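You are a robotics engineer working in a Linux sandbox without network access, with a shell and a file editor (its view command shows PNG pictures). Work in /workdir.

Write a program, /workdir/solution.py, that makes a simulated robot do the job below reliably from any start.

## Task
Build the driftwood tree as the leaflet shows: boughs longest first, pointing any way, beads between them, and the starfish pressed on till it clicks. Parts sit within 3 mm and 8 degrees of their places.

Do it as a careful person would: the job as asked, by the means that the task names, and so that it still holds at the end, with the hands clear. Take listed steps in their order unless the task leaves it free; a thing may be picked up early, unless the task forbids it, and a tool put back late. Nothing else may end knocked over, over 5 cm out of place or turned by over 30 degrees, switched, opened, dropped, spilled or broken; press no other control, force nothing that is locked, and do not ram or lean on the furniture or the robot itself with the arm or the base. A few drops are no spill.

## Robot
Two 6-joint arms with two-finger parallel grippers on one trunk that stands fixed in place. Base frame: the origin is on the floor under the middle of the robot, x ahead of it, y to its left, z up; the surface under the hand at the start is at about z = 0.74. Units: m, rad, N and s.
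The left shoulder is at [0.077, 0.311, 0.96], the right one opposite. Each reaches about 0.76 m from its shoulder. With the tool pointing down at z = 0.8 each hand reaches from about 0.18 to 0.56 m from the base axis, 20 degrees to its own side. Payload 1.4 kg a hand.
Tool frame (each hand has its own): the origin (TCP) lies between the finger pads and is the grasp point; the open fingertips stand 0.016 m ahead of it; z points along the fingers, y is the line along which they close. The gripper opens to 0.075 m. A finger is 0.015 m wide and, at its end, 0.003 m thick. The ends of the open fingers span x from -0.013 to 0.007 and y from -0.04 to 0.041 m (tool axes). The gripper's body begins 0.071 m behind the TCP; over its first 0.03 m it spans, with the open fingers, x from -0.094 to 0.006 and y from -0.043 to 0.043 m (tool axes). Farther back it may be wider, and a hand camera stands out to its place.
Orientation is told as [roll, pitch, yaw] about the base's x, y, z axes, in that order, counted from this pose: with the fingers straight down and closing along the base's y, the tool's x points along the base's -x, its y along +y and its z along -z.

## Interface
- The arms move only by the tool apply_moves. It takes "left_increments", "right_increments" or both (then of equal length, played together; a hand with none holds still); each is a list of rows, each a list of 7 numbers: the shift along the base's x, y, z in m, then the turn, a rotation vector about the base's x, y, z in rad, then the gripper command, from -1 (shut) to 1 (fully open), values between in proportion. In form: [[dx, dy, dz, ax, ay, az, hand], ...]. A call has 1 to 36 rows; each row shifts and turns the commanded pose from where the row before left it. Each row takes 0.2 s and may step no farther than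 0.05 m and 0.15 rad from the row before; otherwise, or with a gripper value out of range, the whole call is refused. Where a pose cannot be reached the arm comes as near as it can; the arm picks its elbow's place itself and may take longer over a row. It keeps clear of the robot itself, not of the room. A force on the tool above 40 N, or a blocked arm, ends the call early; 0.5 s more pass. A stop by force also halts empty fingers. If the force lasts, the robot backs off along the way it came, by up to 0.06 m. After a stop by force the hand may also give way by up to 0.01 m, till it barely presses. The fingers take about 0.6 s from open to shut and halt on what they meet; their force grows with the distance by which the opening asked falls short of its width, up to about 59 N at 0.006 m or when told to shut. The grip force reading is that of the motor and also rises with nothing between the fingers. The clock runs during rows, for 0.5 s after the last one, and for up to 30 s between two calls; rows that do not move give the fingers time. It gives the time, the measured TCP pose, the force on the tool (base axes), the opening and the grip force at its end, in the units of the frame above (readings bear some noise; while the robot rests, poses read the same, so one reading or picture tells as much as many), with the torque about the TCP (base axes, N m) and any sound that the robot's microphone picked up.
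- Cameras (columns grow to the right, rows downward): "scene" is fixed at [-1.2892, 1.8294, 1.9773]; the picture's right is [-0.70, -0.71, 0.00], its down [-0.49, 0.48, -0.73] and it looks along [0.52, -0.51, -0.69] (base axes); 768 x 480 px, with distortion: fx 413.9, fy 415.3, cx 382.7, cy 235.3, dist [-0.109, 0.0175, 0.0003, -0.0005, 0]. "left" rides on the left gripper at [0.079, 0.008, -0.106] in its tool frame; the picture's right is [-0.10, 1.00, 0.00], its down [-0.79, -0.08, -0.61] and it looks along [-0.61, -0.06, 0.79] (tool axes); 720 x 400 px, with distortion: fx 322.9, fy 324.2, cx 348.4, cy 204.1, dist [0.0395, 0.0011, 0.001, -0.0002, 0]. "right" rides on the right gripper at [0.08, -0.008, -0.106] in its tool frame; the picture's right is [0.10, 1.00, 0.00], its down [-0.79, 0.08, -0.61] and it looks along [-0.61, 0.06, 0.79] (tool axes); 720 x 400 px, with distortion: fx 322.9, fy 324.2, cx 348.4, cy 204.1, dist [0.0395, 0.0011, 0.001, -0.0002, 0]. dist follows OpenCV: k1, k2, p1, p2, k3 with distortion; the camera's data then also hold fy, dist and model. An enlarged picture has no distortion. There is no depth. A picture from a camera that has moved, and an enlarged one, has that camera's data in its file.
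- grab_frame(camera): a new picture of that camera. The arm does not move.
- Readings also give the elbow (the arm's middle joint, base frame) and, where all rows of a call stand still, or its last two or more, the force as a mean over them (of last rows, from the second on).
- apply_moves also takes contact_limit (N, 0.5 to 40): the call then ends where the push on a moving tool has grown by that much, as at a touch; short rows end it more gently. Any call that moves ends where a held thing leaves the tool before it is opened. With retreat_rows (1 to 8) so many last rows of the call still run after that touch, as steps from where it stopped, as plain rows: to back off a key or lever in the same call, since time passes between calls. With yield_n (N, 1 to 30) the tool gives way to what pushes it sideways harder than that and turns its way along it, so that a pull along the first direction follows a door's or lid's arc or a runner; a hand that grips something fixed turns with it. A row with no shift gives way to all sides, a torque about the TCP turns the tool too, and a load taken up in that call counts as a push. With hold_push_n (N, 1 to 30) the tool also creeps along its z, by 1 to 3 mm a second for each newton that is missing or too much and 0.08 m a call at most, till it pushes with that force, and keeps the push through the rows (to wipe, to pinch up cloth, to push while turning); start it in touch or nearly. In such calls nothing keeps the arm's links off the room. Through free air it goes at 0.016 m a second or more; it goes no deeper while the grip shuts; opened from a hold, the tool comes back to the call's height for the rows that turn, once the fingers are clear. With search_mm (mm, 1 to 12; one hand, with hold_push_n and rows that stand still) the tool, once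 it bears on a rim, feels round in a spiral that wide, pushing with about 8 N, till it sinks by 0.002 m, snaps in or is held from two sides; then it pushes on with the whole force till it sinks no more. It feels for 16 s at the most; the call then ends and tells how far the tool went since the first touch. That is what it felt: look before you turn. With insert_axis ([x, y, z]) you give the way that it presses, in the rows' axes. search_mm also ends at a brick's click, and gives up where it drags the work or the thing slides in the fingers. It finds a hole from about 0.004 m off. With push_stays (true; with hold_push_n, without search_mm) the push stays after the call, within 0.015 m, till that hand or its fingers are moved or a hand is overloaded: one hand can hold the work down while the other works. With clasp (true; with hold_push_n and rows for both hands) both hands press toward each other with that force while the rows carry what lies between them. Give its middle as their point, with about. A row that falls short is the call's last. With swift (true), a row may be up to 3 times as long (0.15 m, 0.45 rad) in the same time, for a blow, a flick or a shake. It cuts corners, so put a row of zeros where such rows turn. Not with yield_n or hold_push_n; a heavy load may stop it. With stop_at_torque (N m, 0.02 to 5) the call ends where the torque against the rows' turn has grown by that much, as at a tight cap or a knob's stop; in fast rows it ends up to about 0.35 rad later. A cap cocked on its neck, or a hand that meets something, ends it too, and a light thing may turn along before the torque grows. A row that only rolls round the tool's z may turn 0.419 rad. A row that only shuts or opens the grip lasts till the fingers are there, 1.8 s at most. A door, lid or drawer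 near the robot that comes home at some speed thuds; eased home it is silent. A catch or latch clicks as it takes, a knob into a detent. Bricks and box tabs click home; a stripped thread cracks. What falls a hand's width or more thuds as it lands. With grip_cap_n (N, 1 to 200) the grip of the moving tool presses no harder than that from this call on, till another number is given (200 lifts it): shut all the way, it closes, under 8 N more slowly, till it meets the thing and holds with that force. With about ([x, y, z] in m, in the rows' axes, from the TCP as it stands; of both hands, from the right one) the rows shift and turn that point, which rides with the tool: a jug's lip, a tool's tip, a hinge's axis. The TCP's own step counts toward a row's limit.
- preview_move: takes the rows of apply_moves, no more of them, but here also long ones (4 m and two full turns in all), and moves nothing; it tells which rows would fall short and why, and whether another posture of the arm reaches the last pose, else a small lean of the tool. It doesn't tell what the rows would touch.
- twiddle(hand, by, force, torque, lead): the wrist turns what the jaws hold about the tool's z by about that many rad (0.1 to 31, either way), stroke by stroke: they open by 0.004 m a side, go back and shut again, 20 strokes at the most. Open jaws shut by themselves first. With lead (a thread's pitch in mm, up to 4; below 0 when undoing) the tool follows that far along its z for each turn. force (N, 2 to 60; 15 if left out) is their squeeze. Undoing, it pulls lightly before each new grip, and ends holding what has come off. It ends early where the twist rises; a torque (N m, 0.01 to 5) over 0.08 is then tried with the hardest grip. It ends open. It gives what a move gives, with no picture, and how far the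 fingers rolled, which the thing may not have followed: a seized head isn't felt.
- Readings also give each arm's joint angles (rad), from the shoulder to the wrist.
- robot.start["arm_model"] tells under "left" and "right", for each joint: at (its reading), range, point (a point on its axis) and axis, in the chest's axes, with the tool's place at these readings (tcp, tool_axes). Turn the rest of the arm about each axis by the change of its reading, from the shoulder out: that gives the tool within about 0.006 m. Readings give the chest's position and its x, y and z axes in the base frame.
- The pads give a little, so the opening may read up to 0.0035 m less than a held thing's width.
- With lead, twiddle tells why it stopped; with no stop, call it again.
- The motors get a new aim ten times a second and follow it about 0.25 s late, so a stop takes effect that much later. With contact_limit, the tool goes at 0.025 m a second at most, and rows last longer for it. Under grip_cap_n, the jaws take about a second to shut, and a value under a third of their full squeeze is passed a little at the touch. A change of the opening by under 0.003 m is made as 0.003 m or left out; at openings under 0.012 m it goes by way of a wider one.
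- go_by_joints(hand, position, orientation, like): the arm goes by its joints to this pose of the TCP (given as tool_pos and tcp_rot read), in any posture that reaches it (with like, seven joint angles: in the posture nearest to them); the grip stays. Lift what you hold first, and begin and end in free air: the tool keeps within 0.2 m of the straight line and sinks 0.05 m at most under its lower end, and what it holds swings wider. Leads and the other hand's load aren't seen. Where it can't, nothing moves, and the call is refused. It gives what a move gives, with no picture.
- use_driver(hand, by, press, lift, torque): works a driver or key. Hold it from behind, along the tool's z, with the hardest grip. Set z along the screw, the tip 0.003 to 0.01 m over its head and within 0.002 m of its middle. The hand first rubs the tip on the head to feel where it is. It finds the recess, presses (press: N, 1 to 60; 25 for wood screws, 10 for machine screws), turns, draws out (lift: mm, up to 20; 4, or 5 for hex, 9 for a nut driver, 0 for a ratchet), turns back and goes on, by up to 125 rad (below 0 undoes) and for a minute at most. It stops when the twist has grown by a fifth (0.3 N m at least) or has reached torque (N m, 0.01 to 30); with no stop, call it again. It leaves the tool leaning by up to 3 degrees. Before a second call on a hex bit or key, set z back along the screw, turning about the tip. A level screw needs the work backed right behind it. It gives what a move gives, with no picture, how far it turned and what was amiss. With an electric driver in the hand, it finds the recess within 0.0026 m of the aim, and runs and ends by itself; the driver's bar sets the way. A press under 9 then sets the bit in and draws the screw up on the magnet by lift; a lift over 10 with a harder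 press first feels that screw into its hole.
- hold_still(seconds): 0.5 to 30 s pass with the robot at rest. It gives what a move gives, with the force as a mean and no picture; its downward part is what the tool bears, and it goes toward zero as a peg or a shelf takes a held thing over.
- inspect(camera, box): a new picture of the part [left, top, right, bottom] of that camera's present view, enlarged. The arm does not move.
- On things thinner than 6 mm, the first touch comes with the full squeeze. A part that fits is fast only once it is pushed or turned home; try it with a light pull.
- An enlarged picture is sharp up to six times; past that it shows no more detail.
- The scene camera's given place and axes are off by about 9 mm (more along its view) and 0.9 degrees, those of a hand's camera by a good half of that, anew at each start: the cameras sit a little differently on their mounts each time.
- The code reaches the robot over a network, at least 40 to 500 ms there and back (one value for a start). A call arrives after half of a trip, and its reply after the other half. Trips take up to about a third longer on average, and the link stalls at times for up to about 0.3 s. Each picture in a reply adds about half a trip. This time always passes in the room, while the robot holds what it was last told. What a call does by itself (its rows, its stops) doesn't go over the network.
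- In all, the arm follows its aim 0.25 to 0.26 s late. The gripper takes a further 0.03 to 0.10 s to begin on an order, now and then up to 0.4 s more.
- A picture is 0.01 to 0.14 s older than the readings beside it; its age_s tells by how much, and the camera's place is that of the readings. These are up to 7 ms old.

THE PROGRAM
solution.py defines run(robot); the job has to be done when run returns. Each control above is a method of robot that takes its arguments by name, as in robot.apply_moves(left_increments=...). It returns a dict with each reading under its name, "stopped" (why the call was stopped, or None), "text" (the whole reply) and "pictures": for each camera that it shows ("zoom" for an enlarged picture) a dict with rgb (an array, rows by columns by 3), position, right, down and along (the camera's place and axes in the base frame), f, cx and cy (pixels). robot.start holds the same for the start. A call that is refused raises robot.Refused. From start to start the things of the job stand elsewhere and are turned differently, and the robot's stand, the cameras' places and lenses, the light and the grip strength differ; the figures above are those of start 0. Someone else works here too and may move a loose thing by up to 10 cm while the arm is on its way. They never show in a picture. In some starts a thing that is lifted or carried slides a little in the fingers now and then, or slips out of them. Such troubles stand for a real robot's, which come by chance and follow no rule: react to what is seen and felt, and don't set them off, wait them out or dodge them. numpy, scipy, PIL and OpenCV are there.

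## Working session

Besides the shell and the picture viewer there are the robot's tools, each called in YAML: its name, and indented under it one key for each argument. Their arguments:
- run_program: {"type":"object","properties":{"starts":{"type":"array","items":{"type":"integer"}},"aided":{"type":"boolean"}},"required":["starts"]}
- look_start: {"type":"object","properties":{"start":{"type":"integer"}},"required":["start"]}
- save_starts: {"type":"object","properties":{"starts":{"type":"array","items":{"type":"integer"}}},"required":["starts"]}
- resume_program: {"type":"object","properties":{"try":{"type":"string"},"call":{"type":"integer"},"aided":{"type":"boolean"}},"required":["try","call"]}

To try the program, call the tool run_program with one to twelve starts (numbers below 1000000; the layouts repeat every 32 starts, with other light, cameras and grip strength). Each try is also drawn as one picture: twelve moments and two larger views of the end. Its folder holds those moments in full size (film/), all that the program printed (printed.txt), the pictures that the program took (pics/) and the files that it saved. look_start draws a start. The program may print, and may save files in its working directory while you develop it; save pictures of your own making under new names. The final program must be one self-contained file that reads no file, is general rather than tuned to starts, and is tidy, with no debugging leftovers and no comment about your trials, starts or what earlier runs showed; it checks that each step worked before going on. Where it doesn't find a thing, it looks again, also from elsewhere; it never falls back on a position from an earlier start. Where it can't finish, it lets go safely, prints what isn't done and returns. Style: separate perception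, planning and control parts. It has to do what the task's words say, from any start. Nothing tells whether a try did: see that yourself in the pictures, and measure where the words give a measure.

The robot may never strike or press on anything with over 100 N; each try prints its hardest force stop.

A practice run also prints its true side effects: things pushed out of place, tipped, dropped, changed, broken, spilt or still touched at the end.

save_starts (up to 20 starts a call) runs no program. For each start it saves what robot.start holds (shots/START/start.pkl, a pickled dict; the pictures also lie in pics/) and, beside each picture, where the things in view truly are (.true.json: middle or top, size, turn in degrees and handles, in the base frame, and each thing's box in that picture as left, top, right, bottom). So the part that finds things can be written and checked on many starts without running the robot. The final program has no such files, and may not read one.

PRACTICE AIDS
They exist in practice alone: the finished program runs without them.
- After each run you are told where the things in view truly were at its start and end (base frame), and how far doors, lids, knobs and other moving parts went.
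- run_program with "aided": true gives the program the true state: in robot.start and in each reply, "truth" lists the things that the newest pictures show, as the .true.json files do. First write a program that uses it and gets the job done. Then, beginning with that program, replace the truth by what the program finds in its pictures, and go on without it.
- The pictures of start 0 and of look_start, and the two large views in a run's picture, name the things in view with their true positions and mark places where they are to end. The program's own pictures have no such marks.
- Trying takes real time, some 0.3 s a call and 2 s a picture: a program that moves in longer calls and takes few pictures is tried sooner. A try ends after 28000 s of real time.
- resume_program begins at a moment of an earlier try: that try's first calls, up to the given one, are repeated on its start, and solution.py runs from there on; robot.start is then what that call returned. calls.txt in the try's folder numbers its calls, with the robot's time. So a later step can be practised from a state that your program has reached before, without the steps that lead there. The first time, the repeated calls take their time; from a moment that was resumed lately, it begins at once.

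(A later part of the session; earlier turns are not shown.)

```bash
cd /workdir; cat src/b_views.py src/b_wstar.py
```

```text
# ======================================================================================
# Perception: pictures, and what is found in them
# ======================================================================================

def blurred(image, sigma):
    return cv2.GaussianBlur(image, (0, 0), sigma)


def peak_offset(values):
    """Where the parabola through three neighbouring values peaks, counted from the middle one."""
    before, middle, after = values
    return float(np.clip((after - before) / max(2 * (2 * middle - before - after), 1e-9), -0.5, 0.5))


def finger_outline(opening, sense):
    """The corners of one finger in the tool's frame."""
    end, root = FINGERTIP[2], FINGERTIP[2] - FINGER_LENGTH
    points = np.array([[x, y, end] for x in (0.005, -0.006) for y in (0.0, 0.003)]
                      + [[x, y, root] for x in (0.008, -0.078) for y in (0.0, 0.031)])
    return (points + [0, opening / 2, 0]) * [1, sense, 1]


class View:
    """An undistorted picture of a hand's camera, with the best estimate of where it was taken from."""

    def __init__(self, picture, arm, joints, opening):
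        self.rgb = np.asarray(picture["rgb"])
        self.f, self.centre = picture["f"], np.array([picture["cx"], picture["cy"]])
        self.arm, self.joints, self.opening = arm, joints, opening
        self.reading = picture_pose(picture) @ arm.told_mount.inverse()
        self.update()

    def update(self):
        self.tool = self.arm.true_pose(self.reading, self.joints)
        self.camera = self.tool @ self.arm.mount

    def project(self, points):
        local = self.camera.local(points)
        return local[..., :2] / np.maximum(local[..., 2:], 1e-3) * self.f + self.centre

    def rays(self, pixels):
        flat = (np.asarray(pixels, float) - self.centre) / self.f
        return unit(np.concatenate([flat, np.ones_like(flat[..., :1])], -1)) @ self.camera.R.T

    def on_plane(self, pixels, point, normal=UP):
        rays = self.rays(pixels)
        return self.camera.p + rays * ((point - self.camera.p) @ normal / (rays @ normal))[..., None]

    def grain(self, point, normal=UP):
        """The length of a pixel, the long way, on a surface through `point`."""
        sight = point - self.camera.p
        return (sight @ sight) / max(abs(sight @ normal), 1e-6) / self.f

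    def tones(self):
        """The logarithms of the colours, whose differences do not depend on the exposure."""
        return np.log(self.rgb.astype(np.float32) + 8)

    def covered(self, solids):
        """Which pixels these convex solids, each given by its corners, take up."""
        mask = np.zeros(self.rgb.shape[:2], np.uint8)
        for solid in solids:
            outline = cv2.convexHull(np.clip(self.project(solid), -3e4, 3e4).round().astype(np.int32))
            cv2.fillConvexPoly(mask, outline, 1)
        return mask > 0

    def own_hand(self):
        body = corners(np.array([-0.043, 0, -0.09]), [0.052, 0.075, 0.021])
        return [self.tool @ solid for solid in (finger_outline(self.opening, 1), finger_outline(self.opening, -1), body)]


class Sheet:
    """A view redrawn to scale on a rectangle in space, whose rows follow one another along `down`."""

    def __init__(self, view, centre, down, right, half, step, hidden=None):
        self.centre, self.down, self.right, self.step = centre, down, right, step
        self.middle = np.round(np.array(half) / step).astype(int)
        self.u, self.v = (np.arange(-count, count + 1) * step for count in self.middle)
        self.points = centre + self.u[:, None, None] * down + self.v[None, :, None] * right
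        pixels = view.project(self.points).astype(np.float32)
        tones, excess = view.tones(), step * view.f / np.linalg.norm(centre - view.camera.p)
        self.tones = cv2.remap(blurred(tones, 0.4 * excess) if excess > 1.5 else tones, pixels, None,
                               cv2.INTER_LINEAR, borderMode=cv2.BORDER_REPLICATE)
        clear = ~view.covered(view.own_hand() if hidden is None else hidden)
        self.seen = cv2.remap(clear.astype(np.uint8), pixels, None, cv2.INTER_NEAREST) > 0

    @staticmethod
    def flat(view, centre, half, step, heading=0.0, hidden=None):
        return Sheet(view, centre, level(heading), level(heading + np.pi / 2), half, step, hidden)

    def place(self, row, column):
        return self.centre + ((row - self.middle[0]) * self.down + (column - self.middle[1]) * self.right) * self.step

    def well_seen(self, margin):
        """Where all within `margin` is in plain sight."""
        return cv2.distanceTransform(np.pad(self.seen, 1).astype(np.uint8), cv2.DIST_L2, 3)[1:-1, 1:-1] * self.step > margin

    def peaks(self, response, threshold, spacing):
        """The local maxima of a response, as (row, column) between the pixels."""
        highest = ndimage.maximum_filter(response, int(spacing / self.step) | 1)
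        found = np.argwhere(((response == highest) & (response > threshold))[1:-1, 1:-1]) + 1
        return [(i + peak_offset(response[i - 1:i + 2, j]), j + peak_offset(response[i, j - 1:j + 2])) for i, j in found]


def find_fingertips(views):
    """The pixels of the two open fingertips in whole pictures taken before different backgrounds."""
    tones = [blurred(view.tones(), 0.5) for view in views]
    warmth = [1.4 * image[..., 0] - image[..., 2] - 0.4 * np.median(image[:len(image) // 3, :, 0]) for image in tones]
    backdrop = np.max(warmth, 0).astype(np.float32)
    view, zoom, tips = views[0], 4, []
    for sense in (-1, 1):
        expected = view.project(view.tool @ (FINGERTIP + [0, sense * view.opening / 2, 0])).round().astype(int)
        left, top = expected - [45, 65]
        window = cv2.resize(backdrop[top:top + 150, left:left + 90], None, fx=zoom, fy=zoom, interpolation=cv2.INTER_CUBIC)
        dark = window < (np.percentile(window[-10 * zoom:], 30) + np.median(window[:50 * zoom])) / 2
        labels = cv2.connectedComponents(dark.astype(np.uint8))[1]
        rooted = labels[-1][labels[-1] > 0]
        if not len(rooted):
            raise Setback("a fingertip is not to be seen")
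        rows, columns = np.nonzero(labels == np.bincount(rooted).argmax())
        end = rows < rows.min() + 2 * zoom
        tips.append((np.array([columns[end].mean(), rows.min() - 0.5]) + 0.5) / zoom - 0.5 + [left, top])
    return np.array(tips)


def find_stone(views):
    """The middle of the stand's stone: a grey patch with warm-coloured table all round it."""
    step, scores = 0.004, []
    radius = np.hypot(*np.mgrid[-25:26, -25:26]) * step
    for view in views:
        sheet = Sheet.flat(view, np.array([0.45, 0.0, STONE_Z - 0.01]), (0.32, 0.55), step)
        seen = sheet.seen.astype(np.float32)
        warmth = (sheet.tones[..., 0] - sheet.tones[..., 2]) * seen
        means, shares = [], []
        for area in (radius < 0.055, (radius > 0.082) & (radius < 0.1)):
            kernel = (area / area.sum()).astype(np.float32)
            shares.append(cv2.filter2D(seen, -1, kernel, borderType=cv2.BORDER_CONSTANT))
            means.append(cv2.filter2D(warmth, -1, kernel, borderType=cv2.BORDER_CONSTANT) / np.maximum(shares[-1], 1e-3))
        scores.append(np.where(np.minimum(*shares) > 0.55, means[1] - means[0], 0.0))
    scores = np.array(scores)
    score = blurred(scores.sum(0) / (np.count_nonzero(scores, axis=0) + 1), 2)
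    best = np.unravel_index(score.argmax(), score.shape)
    return sheet.place(*best) if score[best] > 0.12 else None


@dataclass(eq=False)
class Mark:
    """The hole of a bead or of a bough, as one view shows it."""
    view: View
    pixel: np.ndarray
    kind: str

    def place(self, floor=BOARD_Z):
        return self.view.on_plane(self.pixel, UP * (floor + height_of(self.kind)))


def height_of(kind):
    return {"bough": BOUGH_HEIGHT, "rod": ROD_TOP - BOARD_Z}.get(kind, BEAD_HEIGHT)


def hole_response(sheet):
    """How much darker each spot is than the darkest point of a hole's rim round it."""
    value = blurred(sheet.tones.max(2), 0.0013 / sheet.step)
    rim = [np.round(level(angle)[:2] * 0.0065 / sheet.step).astype(int) for angle in np.arange(12) * 30 * DEG]
    response = np.min([np.roll(value, shift, (0, 1)) for shift in rim], 0) - value
    return np.where(sheet.well_seen(0.008), response, 0)


def hole_middle(sheet, row, column):
    """The middle of the dark spot at this pixel."""
    reach = int(0.0075 / sheet.step)
    i, j = int(round(row)), int(round(column))
    value = sheet.tones[i - reach:i + reach + 1, j - reach:j + reach + 1].max(2)
    offsets = np.mgrid[-reach:reach + 1, -reach:reach + 1]
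    radius = np.hypot(*offsets) * sheet.step
    rim, pit = np.percentile(value[radius > 0.0055], 30), np.percentile(value[radius < 0.003], 70)
    weight = np.clip((rim - value) / max(rim - pit, 0.05) * 2 - 0.5, 0, 1) * (radius < 0.006) + 1e-9
    return sheet.place(*(np.array([i, j]) + (offsets * weight).sum((1, 2)) / weight.sum()))


def kind_at(view, place):
    """What lies round this hole: a bead of some colour, a bough, or nothing known."""
    sheet = Sheet.flat(view, place, (0.032, 0.032), 0.001)
    radius = np.hypot(*np.meshgrid(sheet.u, sheet.v))
    red, green, blue = own = np.median(sheet.tones[(radius > 0.0055) & (radius < 0.009)], 0)
    if red - green < -0.22:
        return "green" if green - blue > 0.15 else "teal"
    far, near = sheet.seen & (radius > 0.024), sheet.well_seen(0.002) & (radius > 0.008) & (radius < 0.024)
    if far.sum() < 600 or near.sum() < 900:
        return None
    ground = np.median(sheet.tones[far], 0)
    along, across = np.gradient(blurred(sheet.tones.mean(2), 1.0))
    edges = (along + 1j * across)[near]
    straightness = abs(np.sum(edges ** 2)) / np.sum(abs(edges) ** 2)
    if red - blue > ground[0] - ground[2]:
        return None
    if straightness > 0.55:
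        return "bough" if own.mean() < ground.mean() + 0.3 else None
    return "white" if own.mean() > ground.mean() - 0.1 and red - blue < 0.18 else None


def find_marks(view, centre=WORK_MIDDLE, half=WORK_HALF):
    sheet = Sheet.flat(view, np.array([*centre[:2], BOARD_Z + BOUGH_HEIGHT]), half, 0.001)
    marks = []
    for row, column in sheet.peaks(hole_response(sheet), 0.17, 0.02):
        place = hole_middle(sheet, row, column)
        steep = unit(view.camera.p - place)[2] > np.sin(22 * DEG)
        kind = kind_at(view, place) if steep and view.grain(place) < 0.0028 else None
        if kind:
            marks.append(Mark(view, view.project(place), kind))
    return marks


class RodSight:
    """The rod's two edges as one view shows them between two heights, sought within `reach` of `guess`."""

    STEP = 0.0002

    def __init__(self, view, guess, low, high, reach, hidden=None):
        self.view, self.high = view, high
        self.sight = unit((guess - view.camera.p) * [1, 1, 0])
        self.right = np.cross(self.sight, UP)
        self.top = np.array([guess[0], guess[1], high])
        sheet = Sheet(view, self.top - UP * (high - low) / 2, -UP, self.right, ((high - low) / 2, reach + 0.008), self.STEP, hidden)
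        edges, seen = self._edges(sheet, 0.001)[::5], sheet.well_seen(0.0006)[::5]
        drops = (sheet.u[::5] - sheet.u[0]) / self.STEP
        leans = np.arange(-4, 5) * 0.3 * DEG
        scores = []
        for lean in leans:
            columns = np.clip(np.arange(len(sheet.v)) + np.round(lean * drops).astype(int)[:, None], 0, len(sheet.v) - 1)
            weights = np.take_along_axis(seen, columns, 1)
            profile = (np.take_along_axis(edges, columns, 1) * weights).sum(0) / (weights.sum(0) + 4)
            scores.append(self._paired(profile) * (1 - 0.1 * (lean / leans[-1]) ** 2))
        scores = np.where(abs(sheet.v) <= reach, scores, 0)
        row, column = np.unravel_index(scores.argmax(), scores.shape)
        self.offsets, self.scores = sheet.v, scores.max(0)
        self.score, self.lean = scores[row, column], leans[row]
        self.offset = sheet.v[column] + self.STEP * (peak_offset(scores[row, column - 1:column + 2]) if self.score > 0 else 0)

    @staticmethod
    def _edges(sheet, smoothing):
        slope = np.gradient(cv2.GaussianBlur(sheet.tones, (0, 0), sigmaX=0.8, sigmaY=smoothing / sheet.step), axis=1)
        colour = slope[..., 0] - slope[..., 2]
        strength = np.hypot(slope.mean(2), 1.5 * colour)
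        return strength / (strength + 0.04)

    def _paired(self, edges):
        """How strong the weaker of two edges a rod's width apart is, less what lies outside them."""
        inner, outer = round(ROD_RADIUS / self.STEP), round((ROD_RADIUS + 0.0014) / self.STEP)
        sides = [np.roll(edges, sense * inner, -1) - 0.6 * np.roll(edges, sense * outer, -1) for sense in (1, -1)]
        return 0.6 * np.minimum(*sides) + 0.2 * sum(sides)

    @property
    def found(self):
        return self.score > 0.2

    def point(self, height):
        """Where the rod's axis seems to be at this height."""
        return self.top + self.right * (self.offset + self.lean * (self.high - height)) + UP * (height - self.high)

    def foot(self, low):
        """The height down to which the rod is bare, sought above `low`."""
        half = (self.high - low) / 2
        sheet = Sheet(self.view, self.point(low + half), unit(self.right * self.lean - UP), self.right, (half, 0.006), self.STEP)
        paired = self._paired(self._edges(sheet, 0.0006))[:, sheet.middle[1] - 1:sheet.middle[1] + 2].max(1)
        return self.high - self.STEP * np.cumsum(paired - 0.4 * self.score).argmax()

    def tip(self, reach):
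        """The mark of the rod's tip, sought within `reach` of its height: the cone's outline, and no more rod beyond it."""
        sheet = Sheet(self.view, self.point(ROD_TOP), unit(UP - self.right * self.lean), self.right, (reach + 0.016, 0.006), self.STEP)
        edges = self._edges(sheet, 0.0003)
        cone, shaft = round(ROD_CONE / self.STEP), round(0.008 / self.STEP)
        rows = np.flatnonzero(abs(sheet.u) <= reach)[:, None]
        widths = np.round(np.linspace(ROD_RADIUS, ROD_FLAT, cone) / self.STEP).astype(int)
        paired = self._paired(edges)[:, sheet.middle[1]]
        taper = [edges[rows + np.arange(-cone, 0), sheet.middle[1] + sense * widths].mean(1) for sense in (1, -1)]
        scores = (np.minimum(*taper) + paired[rows - cone - np.arange(shaft)].mean(1)
                  - 1.5 * np.maximum(paired[rows + np.arange(-cone // 3, shaft)], 0).mean(1))
        return Mark(self.view, self.view.project(sheet.place(rows[scores.argmax(), 0], sheet.middle[1])), "rod")


def bough_heading(views, hole):
    """Roughly the way that a bough's edges and grain run near its hole."""
    total = 0j
    for view in views:
        sheet = Sheet.flat(view, hole, (0.035, 0.035), 0.001)
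        along, across = np.gradient(blurred(sheet.tones.mean(2), 1.2))
        radius = np.hypot(*np.meshgrid(sheet.u, sheet.v))
        total += np.sum((along + 1j * across)[sheet.well_seen(0.003) & (radius > 0.007) & (radius < 0.03)] ** 2)
    return wrap(np.angle(total) / 2 + np.pi / 2, np.pi)


def bough_reaches(view, hole, heading, others):
    """How far a bough reaches from its hole, for each end in sight. It is streaked, and greyer than the ground."""
    sheet = Sheet.flat(view, hole, (0.125, 0.03), 0.001, heading)
    seen = sheet.well_seen(0.0015)
    for other in others:
        seen &= np.linalg.norm((sheet.points - other)[..., :2], axis=2) > BEAD_RADIUS + 0.004
    band = abs(sheet.v) < 0.019
    usable = seen[:, band].mean(1) > 0.85
    middle = usable & (abs(sheet.u) < 0.028) & (abs(sheet.u) > 0.006)
    if middle.sum() < 15:
        return []
    slope = np.gradient(cv2.GaussianBlur(sheet.tones.mean(2), (0, 0), sigmaX=0.8, sigmaY=1.5), axis=1)
    slope = np.where(seen, slope, 0)[:, band]
    streaks = np.minimum(np.maximum(slope, 0).sum(1), np.maximum(-slope, 0).sum(1))
    warmth = cv2.blur(sheet.tones[..., 0] - sheet.tones[..., 2], (9, 3))
    grey = np.minimum(warmth[:, :10].max(1), warmth[:, -10:].max(1)) - warmth[:, abs(sheet.v) < 0.01].min(1)
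    grey_share = np.clip((np.median(grey[middle]) - 0.06) * 5, 0, 0.5)
    profile = ((1 - grey_share) * np.clip(streaks / np.median(streaks[middle]), 0, 1)
               + grey_share * np.clip(grey / max(np.median(grey[middle]), 0.05), 0, 1))
    evidence, eye, reaches = np.where(usable, profile - 0.48, -0.01), view.camera.p - hole, []
    for sense in (1, -1):
        outward = slice(sheet.middle[0], None, sense)
        end = int(np.cumsum(evidence[outward]).argmax())
        if 25 < end < 118 and usable[outward][end - 4:end + 7].all():
            reach, toward = end * sheet.step, sense * eye @ level(heading)
            reaches.append(reach + 0.0015 - max(toward - reach, 0) * 0.6 * BOUGH_HEIGHT / eye[2])
    return reaches


def star_outline(count):
    """Points along the star's ten edges and on its tips, in the plane (y, z), with their outward normals."""
    points, normals = [], []
    for angle in np.arange(5) * 72 * DEG:
        out, across = np.array([np.sin(angle), np.cos(angle)]), np.array([np.cos(angle), -np.sin(angle)])
        for sense in (1, -1):
            notch = STAR_NOTCH * (out * np.cos(36 * DEG) + sense * across * np.sin(36 * DEG))
            end = out * (STAR_RADIUS - 0.003) + sense * across * STAR_TIP_WIDTH / 2
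            along = unit(end - notch)
            points += [notch + (end - notch) * share for share in (np.arange(count) + 0.7) / count]
            normals += [sense * np.array([along[1], -along[0]])] * count
        points.append(out * STAR_RADIUS)
        normals.append(out)
    return np.array(points), np.array(normals)


def star_hints(view, centre, half):
    """Places and turns at which the edges in this view run like those of a lying star, the likeliest first."""
    sheet = Sheet.flat(view, np.array([*centre[:2], BOARD_Z + 0.006]), half, 0.001)
    tones = blurred(sheet.tones, 1.0)
    doubled = sum((along + 1j * across) ** 2 for along, across in map(np.gradient, (tones.mean(2), tones[..., 0] - tones[..., 2])))
    doubled = (doubled / (abs(doubled) + 0.012 ** 2) * sheet.well_seen(0.003))
    facing = [cv2.dilate(blurred((doubled * np.exp(-2j * angle)).real.clip(0).astype(np.float32) ** 3, 1.0), np.ones((4, 4)))[::2, ::2]
              for angle in np.arange(20) * 9 * DEG]
    points, normals = (values[:, 0] + 1j * values[:, 1] for values in star_outline(3))
    scores = []
    for spin in np.exp(1j * np.arange(8) * 9 * DEG):
        scores.append(np.mean([np.roll(facing[round(np.angle(normal) / (9 * DEG)) % 20], (-round(point.real / 0.002), -round(point.imag / 0.002)), (0, 1))
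                               for point, normal in zip(points * spin, normals * spin)], 0))
    best = blurred(np.max(scores, 0), 0.7)
    best -= 0.6 * cv2.blur(np.mean(facing, 0), (30, 30))
    found = np.argwhere((best == ndimage.maximum_filter(best, 21)) & (best > 0.2))
    hints = [(best[i, j], sheet.place(2 * i, 2 * j), np.pi / 2 + 9 * DEG * np.argmax([score[i, j] for score in scores])) for i, j in found]
    return sorted(hints, key=lambda hint: -hint[0])


def lying_star(place, heading, dip=8 * DEG):
    """The pose of a star that lies with its top pointing along `heading`."""
    top = level(heading) * np.cos(dip) - UP * np.sin(dip)
    across = level(heading - np.pi / 2)
    return Pose(place, np.column_stack([np.cross(across, top), across, top]))


class StarFit:
    """Judges poses of the starfish by how well its edges fall on edges in some views."""

    def __init__(self, views, hidden=lambda view: view.own_hand()):
        self.views = views
        self.images = [np.dstack([blurred(view.tones(), 0.6), ~view.covered(hidden(view))]).astype(np.float32) for view in views]
        points, normals = star_outline(5)
        bare = (abs(points[:, 0]) > SOCKET_RADIUS + 0.002) | (points[:, 1] > -0.008)
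        self.points, self.normals = np.insert(points[bare], 0, 0, 1), np.insert(normals[bare], 0, 0, 1)

    def _edges(self, eye):
        """The edges seen from `eye`, all in the star's frame: points, the normals across them, and weights."""
        face = np.array([np.sign(eye[0]) * STAR_THICKNESS / 2, 0, 0])
        wall = self.normals @ unit(eye) > 0.15
        toward = unit(eye * [1, 1, 0])
        aside = np.cross(UP, toward)
        flanks = [(sense * aside * SOCKET_RADIUS + UP * z, sense * aside) for sense in (1, -1)
                  for z in np.linspace(SOCKET_MOUTH + 0.002, SOCKET_SHOULDER - 0.006, 5)]
        ring = [toward * np.cos(angle) + aside * np.sin(angle) for angle in np.arange(-5, 6) * 15 * DEG]
        if eye[2] < SOCKET_MOUTH - 0.1 * np.linalg.norm(eye):
            mouth = [(-ray * (SOCKET_RADIUS - 0.0007) + UP * SOCKET_MOUTH, -ray - UP) for ray in ring]
            mouth += [(sense * ray * ROD_RADIUS + UP * SOCKET_MOUTH, ray) for ray in ring[1::2] for sense in (1, -1)]
        else:
            mouth = [(ray * (SOCKET_RADIUS - 0.0007) + UP * SOCKET_MOUTH, ray - UP) for ray in ring]
        socket = np.array(flanks + mouth)
        points = np.vstack([self.points + face, (self.points - face)[wall], socket[:, 0]])
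        normals = np.vstack([self.normals, self.normals[wall], unit(socket[:, 1])])
        return points, normals, np.r_[np.where(wall, 0.6, 1), np.full(wall.sum(), 0.6), np.ones(len(socket))]

    def scores(self, pose, changes, spread):
        """For each change (a shift, then a turn) of `pose`: the share of the edges that show within `spread`."""
        axes = Rotation.from_rotvec(changes[:, 3:]).as_matrix() @ pose.R
        total, weight = 0.0, 0.0
        for view, image in zip(self.views, self.images):
            points, normals, weights = self._edges(pose.local(view.camera.p))
            sides = np.vstack([points - normals * spread, points + normals * spread])
            pixels = view.project(sides @ axes.transpose(0, 2, 1) + (pose.p + changes[:, None, :3])).astype(np.float32)
            inner, outer = np.split(cv2.remap(image, pixels, None, cv2.INTER_LINEAR), 2, axis=1)
            step, seen = (inner - outer)[..., :3], np.minimum(inner[..., 3], outer[..., 3]) > 0.99
            contrast = np.hypot(step.mean(2), step[..., 0] - step[..., 2])
            total = total + np.where(seen, contrast / (contrast + 0.12), 0.3) @ weights
            weight += weights.sum()
        return total / weight

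    def refine(self, pose, shift, angle, spreads):
        """The best pose about `shift` and `angle` from this one, by ever closer random trials, and its score."""
        random, covariance = np.random.default_rng(0), np.diag(np.repeat([shift, angle], 3) ** 2)
        for spread in spreads:
            changes = random.multivariate_normal(np.zeros(6), covariance, 250)
            best = changes[np.argsort(-self.scores(pose, changes, spread))[:25]]
            mean = best.mean(0)
            pose, covariance = Pose(pose.p + mean[:3], turn(mean[3:]) @ pose.R), 0.3 * covariance + 0.7 * best.T @ best / len(best)
        return pose, self.scores(pose, np.zeros((1, 6)), 0.0008)[0]

    def settle(self, pose):
        return self.refine(pose, 0.002, 5 * DEG, np.geomspace(0.0015, 0.0005, 14))

    def from_hint(self, place, heading):
        """Tries the socket in each of the five notches."""
        first = [self.refine(lying_star(place, heading + k * 72 * DEG), 0.003, 10 * DEG, np.geomspace(0.0025, 0.001, 10))
                 for k in range(5)]
        pose = max(first, key=lambda fit: fit[1])[0]
        turned = [Pose(pose.p, pose.R @ turn([k * 72 * DEG, 0, 0])) for k in range(5)]
        return max(map(self.settle, turned), key=lambda fit: fit[1])


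def find_star(views, centre=WORK_MIDDLE, half=WORK_HALF):
    """The pose of the starfish where it lies, or None."""
    hints = sorted((hint for view in views for hint in star_hints(view, centre, half)[:2]), key=lambda hint: -hint[0])
    tried = []
    for score, place, heading in hints:
        if score > 0.27 and len(tried) < 3 and all(np.linalg.norm(place - other) > 0.02 for other in tried):
            tried.append(place)
            clear = [view for view in views if Sheet.flat(view, place, (0.04, 0.04), 0.005).seen.mean() > 0.85]
            pose, fit = StarFit(sorted(clear, key=lambda view: view.grain(place))[:3]).from_hint(place, heading) if clear else (None, 0)
            if fit > 0.48:
                return pose
    return None
```

```bash
cd /workdir; cat src/c_calib.py src/d_bench.py src/e_plan.py
```

```text
# ======================================================================================
# Perception: the arms' errors, from seeing the same things from many sides
# ======================================================================================

def crossing(marks, height=None):
    """The point nearest to the marks' lines of sight; at this height if one is given."""
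    normal, right = np.zeros((3, 3)), np.zeros(3)
    for mark in marks:
        ray, eye = mark.view.rays(mark.pixel), mark.view.camera.p
        across = (np.eye(3) - np.outer(ray, ray)) * (ray[2] / (eye[2] - BOARD_Z)) ** 2
        normal, right = normal + across, right + across @ eye
    if height is None:
        return np.linalg.solve(normal, right)
    return np.append(np.linalg.solve(normal[:2, :2], right[:2] - normal[:2, 2] * height), height)


def group_marks(marks_by_view, tolerance, shift_limit):
    """Sorts the marks of all views by part. The marks of one view may all be off by the same shift."""
    groups, places = [], []
    for marks in marks_by_view:
        seen = [mark.place() for mark in marks]
        pairs = {}
        if marks and groups:
            gaps = np.array(seen)[:, None] - np.array([np.mean(group, 0) for group in places])[None]
            gaps[np.array([[mark.kind != group[0].kind for group in groups] for mark in marks])] = 1.0
            shifts = [np.zeros(3)] + [gap for gap in gaps.reshape(-1, 3) if np.linalg.norm(gap) < shift_limit]
            misfits = [np.linalg.norm(gaps - shift, axis=2) for shift in shifts]
            best = int(np.argmin([np.minimum(misfit.min(1), tolerance).sum() + 0.1 * np.linalg.norm(shift)
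                                  for misfit, shift in zip(misfits, shifts)]))
            pairs = {i: row.argmin() for i, row in enumerate(misfits[best]) if row.min() < tolerance}
            seen = [place - shifts[best] for place in seen]
        for i, mark in enumerate(marks):
            if i not in pairs:
                pairs[i] = len(groups)
                groups.append([])
                places.append([])
            groups[pairs[i]].append(mark)
            places[pairs[i]].append(seen[i])
    return groups


class Calibration:
    """Estimates both arms' errors from the holes, the rod and the fingertips that their cameras have shown."""

    def __init__(self, arms):
        self.arms = arms
        self.fingertips = {}  # by side: a view, and the two tips' pixels in it
        self.marks = {}  # by view
        self.groups = []
        self.rod_tips = []

    def add(self, view):
        self.marks[view] = find_marks(view)

    def _misfits(self, arms, holes):
        """In millimetres, or in what is about as likely as one."""
        misfits = [0.5 * arm.errors / arm.ERROR_SPREAD for arm in arms]
        for arm in arms:
            view, pixels = self.fingertips[arm.side]
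            tips = FINGERTIP + np.outer([-1, 1], [0, FULL_OPENING / 2 + FINGERTIP_HALF_THICKNESS, 0])
            misfits.append((view.project(view.tool @ tips) - pixels).ravel())
        for marks in holes:
            place = crossing(marks, BOARD_Z + height_of(marks[0].kind))
            misfits += [(mark.view.project(place) - mark.pixel) * 300 / mark.view.f for mark in marks]
        return np.concatenate(misfits)

    def _solve(self, arms, holes):
        views = {mark.view for marks in holes for mark in marks} | {self.fingertips[arm.side][0] for arm in arms}

        def misfits(errors):
            for arm, own in zip(arms, errors.reshape(len(arms), -1)):
                if np.any(arm.errors != own):
                    arm.errors = own.copy()
                    for view in views:
                        if view.arm is arm:
                            view.update()
            return self._misfits(arms, holes)

        fit = optimize.least_squares(misfits, np.concatenate([arm.errors for arm in arms]), loss="soft_l1", f_scale=0.7,
                                     x_scale=np.tile(Arm.ERROR_SPREAD, len(arms)), ftol=1e-3, max_nfev=12)
        left_over = misfits(fit.x)
        for view in self.marks:
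            view.update()
        return np.median(abs(left_over))

    def fit_mount(self, arm, views):
        self.fingertips[arm.side] = views[0], find_fingertips(views)
        self._solve([arm], [])
        for view in views:
            view.update()

    def fit(self, arms, stages):
        """Each stage groups the marks anew, with its tolerance and shift limit. Gives the typical misfit."""
        by_view = sorted((marks for view, marks in self.marks.items() if view.arm in arms), key=len, reverse=True)
        for tolerance, shift_limit in stages:
            self.groups = [marks for marks in group_marks(by_view, tolerance, shift_limit) if len(marks) > 1]
            tips = [mark for mark in self.rod_tips if mark.view.arm in arms]
            misfit = self._solve(arms, self.groups + [tips] * (len(tips) > 1))
        return misfit


# ======================================================================================
# Perception: what lies where
# ======================================================================================

def floor_under(star):
    """The height of what a starfish with this pose lies on."""
    rim = [SOCKET_RADIUS * level(angle) + UP * z for angle in np.arange(12) * 30 * DEG for z in (SOCKET_MOUTH + 0.001, SOCKET_SHOULDER - 0.002)]
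    lowest = (star @ np.vstack([rim, np.insert(star_outline(1)[0], 0, 0, 1)]))[:, 2].min()
    return BOARD_Z if abs(lowest - BOARD_Z) < 0.005 else TABLE_Z if lowest < BOARD_Z else lowest


@dataclass(eq=False)
class Part:
    """A loose part. For a bead or a bough, its frame has its origin at the top of the hole, and x along the bough."""
    kind: str
    pose: Pose
    floor: float = BOARD_Z
    length: float = 0.03
    certain: bool = False  # whether it has been seen well enough to know what it lies on
    marks: list = field(default_factory=list)
    reaches: list = field(default_factory=list)

    @property
    def height(self):
        """From its origin down to where it bears on the part below it."""
        return -SOCKET_MOUTH if self.kind == "star" else height_of(self.kind)

    def miss(self, mark):
        """How far a mark's line of sight passes from this part's hole."""
        return np.linalg.norm(np.cross(mark.view.rays(mark.pixel), self.pose.p - mark.view.camera.p))

    def find_floor(self):
        """Tells from where its marks cross what the part lies on, if they cross at a good angle."""
        slopes = np.array([ray[:2] / ray[2] for mark in self.marks for ray in [mark.view.rays(mark.pixel)]]).reshape(-1, 2)
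        self.certain = len(slopes) > 1 and np.linalg.norm(slopes[:, None] - slopes, axis=2).max() > 0.8
        if self.certain:
            self.floor = crossing(self.marks)[2] - self.height
            self.floor = TABLE_Z if self.floor < (TABLE_Z + BOARD_Z) / 2 else BOARD_Z if self.floor < BOARD_Z + 0.0045 else self.floor
            self.locate()

    def locate(self):
        """Sets the part where its marks meet the height of its top."""
        place = crossing(self.marks, self.floor + self.height)
        heading = bearing(self.pose.R[:, 0])
        if self.kind == "bough":
            heading += wrap(bough_heading([mark.view for mark in self.marks], place) - heading, np.pi)
        self.pose = Pose(place, turn(UP * heading))

    def balls(self):
        if self.kind == "star":
            arms = [row_of_balls(np.zeros(3), 0.03 * np.array([0, np.sin(angle), np.cos(angle)]), 0.006, 0.01)
                    for angle in np.arange(5) * 72 * DEG]
            return np.vstack(arms + [[0, 0, (SOCKET_MOUTH + SOCKET_SHOULDER) / 2, 0.014]])
        half = self.length / 2 - 0.012 if self.kind == "bough" else 0.0
        return row_of_balls([-half, 0, -self.height / 2], [half, 0, -self.height / 2], 0.013, 0.015)

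    def blocks(self):
        if self.kind == "star":
            return [block(place, place, ball[3], 0, place[2] + ball[3] - 0.002) for ball in self.balls() for place in [self.pose @ ball[:3]]]
        half, radius = (self.length / 2 - 0.014, 0.016) if self.kind == "bough" else (0.0, BEAD_RADIUS)
        return [block(self.pose @ [-half, 0, 0], self.pose @ [half, 0, 0], radius, self.pose.p[2] - self.height, self.pose.p[2])]


class Bench:
    """The stand, the parts on its rod, and the loose parts."""

    def __init__(self):
        self.tip = None  # of the rod
        self.tree = []
        self.parts = []
        self.vacated = []  # where boughs have lain, and their headings

    def rod(self, height):
        return np.array([*self.tip[:2], height])

    @property
    def seat(self):
        """The height on which the next part comes to rest."""
        return STONE_Z + sum(part.height for part in self.tree)

    def blocks(self, without=None, rod_margin=0.0):
        leaflet = self.tip[0] + 0.3
        fixed = [block([0.03, -0.33], [0.03, 0.33], 0.1, 0.0, 0.86),
                 block(self.tip, self.tip, 2.0, 0, TABLE_Z - 0.003),
                 block(self.tip, self.tip, STONE_RADIUS, 0, STONE_Z),
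                 block(self.tip, self.tip, ROD_RADIUS + rod_margin, 0, self.tip[2] + rod_margin),
                 block([leaflet, -1], [leaflet, 1], 0.1, 0, 0.95)]
        return fixed + [each for part in self.parts + self.tree if part is not without for each in part.blocks()]

    def _misleading(self, mark):
        """Whether this mark lies on the stand or on the starfish's socket."""
        places = [*np.linspace(self.rod(STONE_Z - 0.005), self.rod(self.seat + 0.005), 40),
                  *(part.pose @ (UP * z) for part in self.parts if part.kind == "star" for z in (SOCKET_MOUTH, SOCKET_SHOULDER))]
        return np.linalg.norm(np.cross(mark.view.rays(mark.pixel), np.array(places) - mark.view.camera.p), axis=1).min() < 0.014

    def note(self, view, marks):
        """Takes in what a view shows, and gives the parts that it shows."""
        shown = []
        for mark in marks:
            if self._misleading(mark):
                continue
            alike = [part for part in self.parts if part.kind == mark.kind and part not in shown and part.miss(mark) < 0.018]
            part = min(alike, key=lambda each: each.miss(mark), default=None)
            if part is None:
                part = Part(mark.kind, Pose(mark.place(), np.eye(3)))
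                self.parts.append(part)
            part.marks = part.marks[-11:] + [mark]
            part.locate()
            shown.append(part)
        beads = [part.pose.p for part in self.parts if part.kind in BEAD_COLOURS]
        for part in shown:
            if part.kind == "bough" and view.grain(part.pose.p) < 0.002:
                part.reaches += bough_reaches(view, part.pose.p, bearing(part.pose.R[:, 0]), beads)
        return shown

    def sort_boughs(self):
        """Gives each bough the length, of those that are still wanted, that suits its measured reaches."""
        boughs = [part for part in self.parts if part.kind == "bough" and part.reaches]
        lengths = np.array(BOUGH_LENGTHS[sum(part.kind == "bough" for part in self.tree):])
        misfits = np.array([(np.minimum(abs(2 * np.array(part.reaches)[:, None] - lengths), 0.018) - 0.012).sum(0)
                            for part in boughs]).reshape(len(boughs), len(lengths))
        for part in boughs:
            part.length = 2 * np.median(part.reaches)
        pairs = {lengths[j]: boughs[i] for i, j in zip(*optimize.linear_sum_assignment(np.minimum(misfits, 0))) if misfits[i, j] < 0}
        for length, part in pairs.items():
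            part.length = length
        return pairs

    def wanted(self):
        """The loose parts that will do as the next one."""
        count = len(self.tree)
        if ORDER[count] == "bough":
            return [part for length, part in self.sort_boughs().items() if length == BOUGH_LENGTHS[count // 2]]
        return [part for part in self.parts if part.kind == ORDER[count]]


# ======================================================================================
# Planning: what is in the way, and ways round it
# ======================================================================================

def gaps(balls, blocks):
    """For each block, its smallest gap to these balls (x, y, z, radius)."""
    blocks = np.asarray(blocks)
    start, span = blocks[:, :2], blocks[:, 2:4] - blocks[:, :2]
    offsets = balls[:, None, :2] - start
    share = np.clip((offsets * span).sum(2) / np.maximum((span * span).sum(1), 1e-9), 0, 1)
    sideways = np.linalg.norm(offsets - share[..., None] * span, axis=2) - blocks[:, 4]
    upright = np.maximum(blocks[:, 5] - balls[:, 2:3], balls[:, 2:3] - blocks[:, 6])
    outside = np.hypot(np.maximum(sideways, 0), np.maximum(upright, 0))
    return np.min(outside + np.minimum(np.maximum(sideways, upright), 0) - balls[:, 3:], 0)


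def clearance(balls, blocks):
    return gaps(balls, blocks).min()


def shrunk(blocks, by):
    return np.asarray(blocks) + [0, 0, 0, 0, -by, by, -by]


@functools.lru_cache(maxsize=None)
def finger_balls(opening):
    """Balls that fill the two fingers, in the tool's frame."""
    rows = []
    for depth in (0.002, 0.006, 0.012, 0.02, 0.03, 0.043, 0.058, 0.075):
        radius, z = 0.0015 + 0.16 * depth, FINGERTIP[2] - depth
        for y in (opening / 2 + radius, -opening / 2 - radius):
            rows.append(row_of_balls([0.006 - radius, y, z], [-0.005 - 0.8 * depth + radius, y, z], radius, 0.002 + 1.5 * radius))
    return np.vstack(rows)


BODY_BALLS = np.vstack([row_of_balls([x, -0.05, -0.087], [x, 0.05, -0.087], 0.016, 0.014) for x in (-0.079, -0.056, -0.032, -0.009)]
                       + [row_of_balls([-0.09, -0.04, -0.075], [-0.09, 0.04, -0.075], 0.004, 0.007),
                          row_of_balls([-0.044, 0, -0.12], [-0.044, 0, -0.17], 0.042, 0.03),
                          row_of_balls([0.0, 0, -0.135], [0.06, 0, -0.135], 0.02, 0.02)])


class Shape:
    """An arm with its hand and what that holds, as balls."""

    def __init__(self, arm, opening=FULL_OPENING, load=()):
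        self.arm = arm
        self.fingers = finger_balls(round(opening, 3))
        self.body = np.vstack([BODY_BALLS, [*(arm.mount @ np.array([0, 0, -0.01])), 0.024]])
        self.whole = np.vstack([self.fingers, self.body, *load])

    def at(self, pose, balls=None):
        balls = self.whole if balls is None else balls
        placed = np.column_stack([pose @ balls[:, :3], balls[:, 3]])
        joints = self.arm.joints_at(pose)
        if joints is None or balls is self.fingers:
            return placed
        elbow, wrist = self.arm.chain(joints)[1][2:4]
        return np.vstack([placed, row_of_balls(elbow, wrist, 0.04, 0.04)])

    def blocks(self, pose, margin=0.0):
        coarse = np.vstack([self.whole[self.whole[:, 3] > 0.008], self.fingers[:8]])
        return [block(ball, ball, ball[3] + margin, ball[2] - ball[3] - margin, ball[2] + ball[3] + margin)
                for ball in self.at(pose, coarse)]


def joint_way(arm, start, goal, step=0.02):
    """Poses from `start` to `goal` along a straight line in joint angles, which keeps within their limits."""
    first, last = arm.joints_at(start), arm.joints_at(goal)
    if first is None or last is None:
        return start.way_to(goal, step, 0.1)
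    for count in itertools.count(len(start.way_to(goal, step, 3 * step))):
        way = [arm.chain(first + (last - first) * k)[0] for k in np.arange(count + 1) / count]
        if all(len(a.way_to(b, step * 1.1, step * 3.3)) == 1 for a, b in zip(way, way[1:])):
            return way[1:-1] + [goal]


def rest_pose(side):
    sense = 1 if side == "left" else -1
    return Pose(np.array([0.27, sense * 0.38, 1.03]), tool_axes(sense * 5 * DEG, 18 * DEG))


def detours(arm, pose):
    """Poses that an arm might pass on its way from or to this one."""
    back = unit((arm.shoulder - pose.p) * [1, 1, 0])
    poses = [pose.shifted(UP * rise + back * retreat)
             for rise, retreat in ((0.05, 0), (0.02, 0.07), (0.12, 0.02), (0.08, 0.12), (max(1.06 - pose.p[2], 0.03), 0.1))]
    return [pose for pose in poses if arm.slack(pose) > 2 * DEG]


def plan_route(shape, start, goal, blocks, margin=0.02):
    """Legs that lead from `start` to `goal` clear of the blocks; None if there are none."""
    arm = shape.arm
    margins = np.minimum(np.min([gaps(shape.at(pose), blocks) for pose in (start, goal)], 0) - 0.004, margin)

    @functools.lru_cache(maxsize=None)
    def free(i, j):
        return all(np.all(gaps(shape.at(pose), blocks) > margins) for pose in joint_way(arm, stops[i], stops[j]))

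    leaving, arriving = detours(arm, start), detours(arm, goal)
    stops = [start, goal, rest_pose(arm.side)] + leaving + arriving
    first, last = [[]] + [[3 + k] for k in range(len(leaving))], [[]] + [[3 + len(leaving) + k] for k in range(len(arriving))]
    routes = [[0, *a, *b, *c, 1] for a in first for b in ([], [2]) for c in last]
    routes.sort(key=lambda route: sum(np.linalg.norm(stops[i].p - stops[j].p) + 0.05 for i, j in zip(route, route[1:])))
    for route in routes:
        legs = list(zip(route, route[1:]))
        if all(free(*leg) for leg in legs):
            return [joint_way(arm, stops[i], stops[j]) for i, j in legs]
    return None


def viewpoint(arm, target, heading, elevation, distance, blocks):
    """A pose within reach and clear of the blocks whose camera sees `target` as nearly as may be this way."""
    shape = Shape(arm)
    changes = itertools.product((0, -1, 1, -2, 2, -3, 3, -4, 4), (0, -1, 1, -2, 2, -3, -4, -5), (0, 1, 2, 3, 4))
    for swing, rise, back in sorted(changes, key=lambda change: np.linalg.norm(change)):
        steepness = abs(elevation) + rise * 6 * DEG
        pose = arm.aimed(target, heading + swing * 9 * DEG, np.copysign(steepness, elevation), distance + back * 0.03)
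        if steepness > 15 * DEG and arm.slack(pose) > 4 * DEG and clearance(shape.at(pose), blocks) > 0.025:
            return pose
    return None
```

```bash
cd /workdir; cat src/f_moves.py src/g_control.py
```

```text
# ======================================================================================
# Planning: grasps, and ways down the rod
# ======================================================================================

APPROACH = 0.06  # how far above its grasp a hand takes its last look
FLOOR_GAP = 0.0018
HOVER = 0.010  # the gap between a part and the rod's tip while they are lined up
ENTRY = 0.028  # how far a part goes down from there to be safely on the rod
STAR_SEAT = 0.018  # how deep the rod goes into the socket


@dataclass
class Plan:
    arm: Arm
    grasp: Pose  # the tool's pose in the part's frame
    goal: Pose  # the part's pose on the rod or, if it has to be laid down first, on the table
    on_rod: bool


def approach_opening(part):
    return 0.056 if part.kind == "star" else 0.044


def star_grasp(part, pitch, sense=1):
    """The fingers stand in the two side notches; with sense 1 the socket is on the camera's side."""
    roll = np.arcsin(part.pose.R[2, 1])
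    spare = roll - np.clip(roll, -18 * DEG, 18 * DEG)
    axes = turn([0, 0, spare]) @ turn([0, pitch * sense, 0]) @ np.array([[0, 0, -1], [0, -sense, 0], [-sense, 0, 0.0]])
    grasp = Pose.placing(np.array([-0.002, 0, FINGERTIP[2] - 0.007]), np.array([0, 0, -0.010]), axes)
    tips = (part.pose @ grasp) @ np.array([[x, y, FINGERTIP[2]] for x in (-0.006, 0.006) for y in (-0.028, 0.028)])
    return grasp.shifted(-axes[:, 2] * max(part.floor + FLOOR_GAP - tips[:, 2].min(), 0))


def grasps(part, arm):
    """The tool's poses in the part's frame, each with a cost."""
    if part.kind == "star":
        return ([(abs(pitch + 4) / 15, star_grasp(part, pitch * DEG)) for pitch in (0, -8, -16, 8, 16, 24)]
                + [(3 + abs(pitch) / 15, star_grasp(part, pitch * DEG, -1)) for pitch in (0, -12, 12, -24, 24)])
    pitches = [(abs(pitch - 37) / 8, pitch * DEG) for pitch in (37, 41, 32, 26, 18, 8)]
    if part.kind == "bough":
        ways = [(offset / 0.025, heading, offset) for heading in (0, np.pi)
                for offset in (0.004, 0.02, 0.032, 0.043, 0.054, 0.064) if offset < part.length / 2 - 0.017]
    else:
        ahead = bearing(part.pose.p - arm.shoulder) - bearing(part.pose.R[:, 0])
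        ways = [(abs(swing) / 30, ahead + swing * DEG, 0.001) for swing in range(-75, 76, 15)]
    return [(cost + more, Pose.placing(FINGERTIP, -level(heading) * offset + UP * (FLOOR_GAP - part.height), tool_axes(heading, pitch)))
            for cost, heading, offset in ways for more, pitch in pitches]


def is_free(shape, pose, blocks, margin=0.006):
    return (shape.arm.slack(pose) > 3 * DEG and clearance(shape.at(pose, shape.body), blocks) > margin
            and clearance(shape.at(pose, shape.fingers), blocks) > -0.0005)


def facing(tool):
    """The heading along which a hand looks."""
    return bearing(np.cross(tool.R[:, 1], UP))


def before_grasp(tool):
    return tool.shifted(UP * APPROACH - level(facing(tool)) * 0.015)


def can_reach(arm, part, pose, grasp, blocks):
    """Whether the hand can come down on this grasp of a part that lies at `pose`."""
    shape, tool = Shape(arm, approach_opening(part) + 0.002), pose @ grasp
    return all(is_free(shape, each, blocks) for each in (tool, before_grasp(tool), tool.shifted(UP * 0.025)))


def free_fall(arm, part, grasp, goal, bench, blocks):
    """How far above its seat a part has to be let go, because the gripper's body comes down on the rod."""
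    shape = Shape(arm, 2 * BEAD_RADIUS + 0.012)
    start = bench.tip[2] + 2 * HOVER + part.height - goal.p[2]
    lowest = np.inf
    for rise in np.linspace(start, 0, int(start / 0.006) + 2):
        if not is_free(shape, (goal @ grasp).shifted(UP * rise), blocks, 0.008):
            break
        lowest = rise
    return lowest


def seats(arm, part, grasp, bench):
    """The part's poses on the rod, the easiest first."""
    height = bench.tip[2] - STAR_SEAT if part.kind == "star" else bench.seat + 0.003
    ahead = bearing(bench.tip - arm.shoulder) - facing(grasp)
    return [Pose(bench.rod(height + part.height), turn(UP * (ahead + swing * DEG))) for swing in (0, -12, 12, -24, 24, -36, 36)]


def grasp_options(arms, part, bench):
    """The arms and grasps that might take a part, the easiest first."""
    options = []
    for arm in arms:
        stretch = sum(np.linalg.norm((place - arm.shoulder)[:2]) for place in (part.pose.p, bench.tip))
        if np.linalg.norm((part.pose.p - arm.shoulder)[:2]) < 0.76:
            options += [(stretch / 0.1 + cost, arm, grasp) for cost, grasp in grasps(part, arm)]
    return [option[1:] for option in sorted(options, key=lambda option: option[0])]


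def plan_mounting(arms, part, bench, blocks):
    """A plan by which one hand takes the part as it lies and leaves it on the rod."""
    fall = max(bench.tip[2] - 0.08 - bench.seat, 0) if part.kind in BEAD_COLOURS else 0.0
    for arm, grasp in grasp_options(arms, part, bench):
        if (part.kind != "star" or grasp.R[2, 0] < 0) and can_reach(arm, part, part.pose, grasp, blocks):
            for goal in seats(arm, part, grasp, bench):
                if free_fall(arm, part, grasp, goal, bench, blocks) <= fall:
                    return Plan(arm, grasp, goal, True)
    return None


def resting_places(part, bench, blocks):
    """The part as it would lie at free places on the bare table before the stand, or where another part has lain."""
    turns = [0.0] if part.kind in BEAD_COLOURS else np.array([0, -1, 1, -2, 2, -3, 3, -4, 4, -5, 5, 6]) * 30 * DEG
    spots = [(np.array([bench.tip[0] - back, bench.tip[1] + aside, TABLE_Z]), heading, True)
             for heading in turns for back in (0.155, 0.19) for aside in (-0.07, -0.14, 0.0, 0.07, -0.21, 0.14)]
    spots += [(place, heading + flip, False) for place, heading in bench.vacated for flip in (0, np.pi) if part.kind != "star"]
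    for place, heading, bare in spots:
        pose = lying_star(place + UP * 0.0105, heading, 14 * DEG) if part.kind == "star" else Pose(place + UP * part.height, turn(UP * heading))
        laid = Part(part.kind, pose, place[2], part.length)
        balls = laid.balls()
        balls = np.column_stack([(pose @ balls[:, :3])[:, :2], np.full(len(balls), BOARD_Z + 0.03), balls[:, 3]])
        back, aside = (bench.tip - balls[:, :3])[:, :2].T
        on_table = np.all((back < 0.235) & ((back > 0.125) | (abs(aside) < 0.08)))
        if (on_table or not bare) and clearance(balls, [each + [0, 0, 0, 0, 0, 0, 0.03 * (each[6] > TABLE_Z)] for each in blocks]) > 0.018:
            yield laid


def can_lay(arm, part, grasp, laid, blocks):
    return can_reach(arm, part, laid.pose.shifted(UP * 0.004), grasp, blocks)


def plan_relay(arms, part, bench, blocks):
    """A plan by which a hand lays the part down so that it can then be taken to the rod."""
    takers = list(itertools.islice((option for option in grasp_options(arms, part, bench)
                                    if can_reach(option[0], part, part.pose, option[1], blocks)), 24))
    for laid in resting_places(part, bench, blocks):
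        taker = next(((arm, grasp) for arm, grasp in takers if can_lay(arm, part, grasp, laid, blocks)), None)
        if taker and plan_mounting(arms, laid, bench, blocks):
            return Plan(*taker, laid.pose, False)
    return None


# ======================================================================================
# Control
# ======================================================================================

GENTLE, BRISK = 0.002, 0.007  # by how much one row's step may differ from the step before
STILL = np.zeros(6)


def eased(poses, pace):
    """Poses along the same way, one for each row, whose steps grow and shrink smoothly."""
    shifts = [b.p - a.p for a, b in zip(poses, poses[1:])]
    spins = [turn_between(a.R, b.R) for a, b in zip(poses, poses[1:])]
    ends = np.cumsum([0] + [max(np.linalg.norm(shift), 0.25 * np.linalg.norm(spin), 1e-6) for shift, spin in zip(shifts, spins)])
    count = int(np.pi * max(np.sqrt(ends[-1] / 2 / pace), ends[-1] / 0.07)) + 1
    stations = np.interp(ends[-1] * (1 - np.cos(np.arange(1, count + 1) * np.pi / count)) / 2, ends, np.arange(len(ends)))
    pieces = np.minimum(stations.astype(int), len(shifts) - 1)
    return [Pose(poses[i].p + shifts[i] * share, turn(spins[i] * share) @ poses[i].R) for i, share in zip(pieces, stations - pieces)]


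class Hand:
    """Moves one arm, works its fingers and takes its camera's pictures. Poses are true poses."""

    def __init__(self, robot, side):
        self.robot, self.side = robot, side
        self.arm = Arm(robot.start, side)
        self.other = None
        self.grip = 1.0
        self.part = None
        self.held = None  # the pose of that part in the tool's frame
        self._note(robot.start)

    def _note(self, reply):
        self.reply, self.reading = reply, read_pose(reply, self.side)
        self.joints = np.array(reply[self.side + "_joint angles"])[Arm.JOINTS]
        self.opening = reply[self.side + "_gripper_width"]
        self.force = np.array(reply[self.side + "_contact_force"])

    @property
    def pose(self):
        return self.arm.true_pose(self.reading, self.joints)

    @property
    def shape(self):
        if self.part is None:
            return Shape(self.arm, self.opening)
        balls = self.part.balls()
        return Shape(self.arm, self.opening, [np.column_stack([self.held @ balls[:, :3], balls[:, 3]])])

    @property
    def mouth(self):
        """The lower end of the held part's hole, in the tool's frame."""
        return self.held @ (-UP * self.part.height)

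    @property
    def emptied(self):
        """Whether the fingers have lost the part that they had."""
        return self.part is not None and self.opening < 0.006

    def play(self, steps, **options):
        """Plays shifts and turns. Tells whether they ran to their end."""
        for first in range(0, len(steps), 36):
            rows = [[*map(float, step), float(self.grip)] for step in steps[first:first + 36]]
            reply = self.robot.apply_moves(**{self.side + "_increments": rows}, **options)
            self._note(reply)
            self.other._note(reply)
            for hand in (self, self.other):
                if hand.emptied:
                    raise Setback(f"the {hand.part.kind} has slipped out of the {hand.side} hand")
            if reply["stopped"]:
                return False
        return True

    def follow(self, *legs, pace=GENTLE, **options):
        """Goes through the poses of each leg, and comes softly to rest at its end."""
        start = self.pose
        here, steps = self.arm.reading_at(start), []
        for leg in legs:
            for pose in eased([start, *leg], pace):
                for there in here.way_to(self.arm.reading_at(pose), 0.048, 0.145):
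                    steps.append(np.r_[there.p - here.p, turn_between(here.R, there.R)])
                    here = there
            start = leg[-1]
        return self.play(steps + [STILL] * (1 if pace <= GENTLE else 3), **options)

    def move(self, goal, **options):
        return self.follow([goal], **options)

    def arrive(self, goal, tolerance, tries=4, **options):
        """Moves to `goal`, and takes up what the soft joints have left of the way."""
        for _ in range(tries):
            if np.all(abs(goal.p - self.pose.p) < tolerance) and np.linalg.norm(turn_between(self.pose.R, goal.R)) < 1.2 * DEG:
                return
            if not self.move(goal, **options):
                raise Setback(f"the {self.side} hand was stopped: {self.reply['stopped']}")

    def open(self, opening):
        self.part, self.grip = None, np.clip(2 * opening / FULL_OPENING - 1, -1, 1)
        self.play([STILL] * 2)

    def close_on(self, part, force):
        self.grip = -1.0
        self.play([STILL] * 2, grip_cap_n=force)
        self.part, self.held = part, self.pose.inverse() @ part.pose

    def look(self, points=None):
        """A picture that takes in these points, or all that the camera sees."""
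        low, high = np.zeros(2), self.arm.frame_size
        if points is not None:
            local = (self.pose @ self.arm.mount).local(points)
            pixels = local[:, :2] / np.maximum(local[:, 2:], 0.02) * self.arm.lens[0] + self.arm.lens[1:]
            low = np.clip(pixels.min(0), 0, self.arm.frame_size - [120, 66])
            high = np.clip(pixels.max(0), low + [120, 66], self.arm.frame_size)
        reply = self.robot.inspect(camera=self.side, box=[int(edge) for edge in (*low, *high)])
        view = View(reply["pictures"]["zoom"], self.arm, self.joints, self.opening)
        self.reading = view.reading
        return view


class Crew:
    """Takes the two hands through free air, one at a time."""

    def __init__(self, robot, bench):
        self.bench = bench
        self.hands = left, right = [Hand(robot, side) for side in SIDES]
        left.other, right.other = right, left
        self.arms = [hand.arm for hand in self.hands]

    def hand_of(self, arm):
        return self.hands[self.arms.index(arm)]

    def nearest_first(self, place):
        """The hands that are free."""
        return sorted((hand for hand in self.hands if hand.part is None), key=lambda hand: np.linalg.norm(place - hand.arm.shoulder))

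    def _travel(self, hand, goal):
        """Tells whether there was a free way."""
        blocks = hand.other.shape.blocks(hand.other.pose, 0.02)
        if clearance(hand.shape.at(goal), blocks) < 0.025:
            return False
        legs = plan_route(hand.shape, hand.pose, goal, blocks + self.bench.blocks(rod_margin=0.02))
        if legs and not hand.follow(*legs, pace=BRISK / 2 if hand.part else BRISK):
            raise Setback(f"the {hand.side} arm was stopped: {hand.reply['stopped']}")
        return bool(legs)

    def reach(self, hand, goal):
        """Takes a hand to `goal` if there is a way. The other one makes room if it has to and is free."""
        return self._travel(hand, goal) or (hand.other.part is None and self._travel(hand.other, rest_pose(hand.other.side))
                                            and self._travel(hand, goal))

    def go(self, hand, goal):
        if not self.reach(hand, goal):
            raise Setback(f"the {hand.side} hand has no free way")

    def park(self, hand):
        if np.linalg.norm(hand.pose.p - rest_pose(hand.side).p) > 0.02:
            self.go(hand, rest_pose(hand.side))

    def look_at(self, hand, target, half, heading, elevation, distance):
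        """A view of the box round `target`; None if the hand cannot get to a place for it."""
        blocks = self.bench.blocks(rod_margin=0.02) + (hand.other.shape.blocks(hand.other.pose, 0.04) if hand.other.part else [])
        pose = viewpoint(hand.arm, target, heading, elevation, distance, blocks)
        if pose is None or not self.reach(hand, pose):
            return None
        return hand.look(corners(target, half))
```

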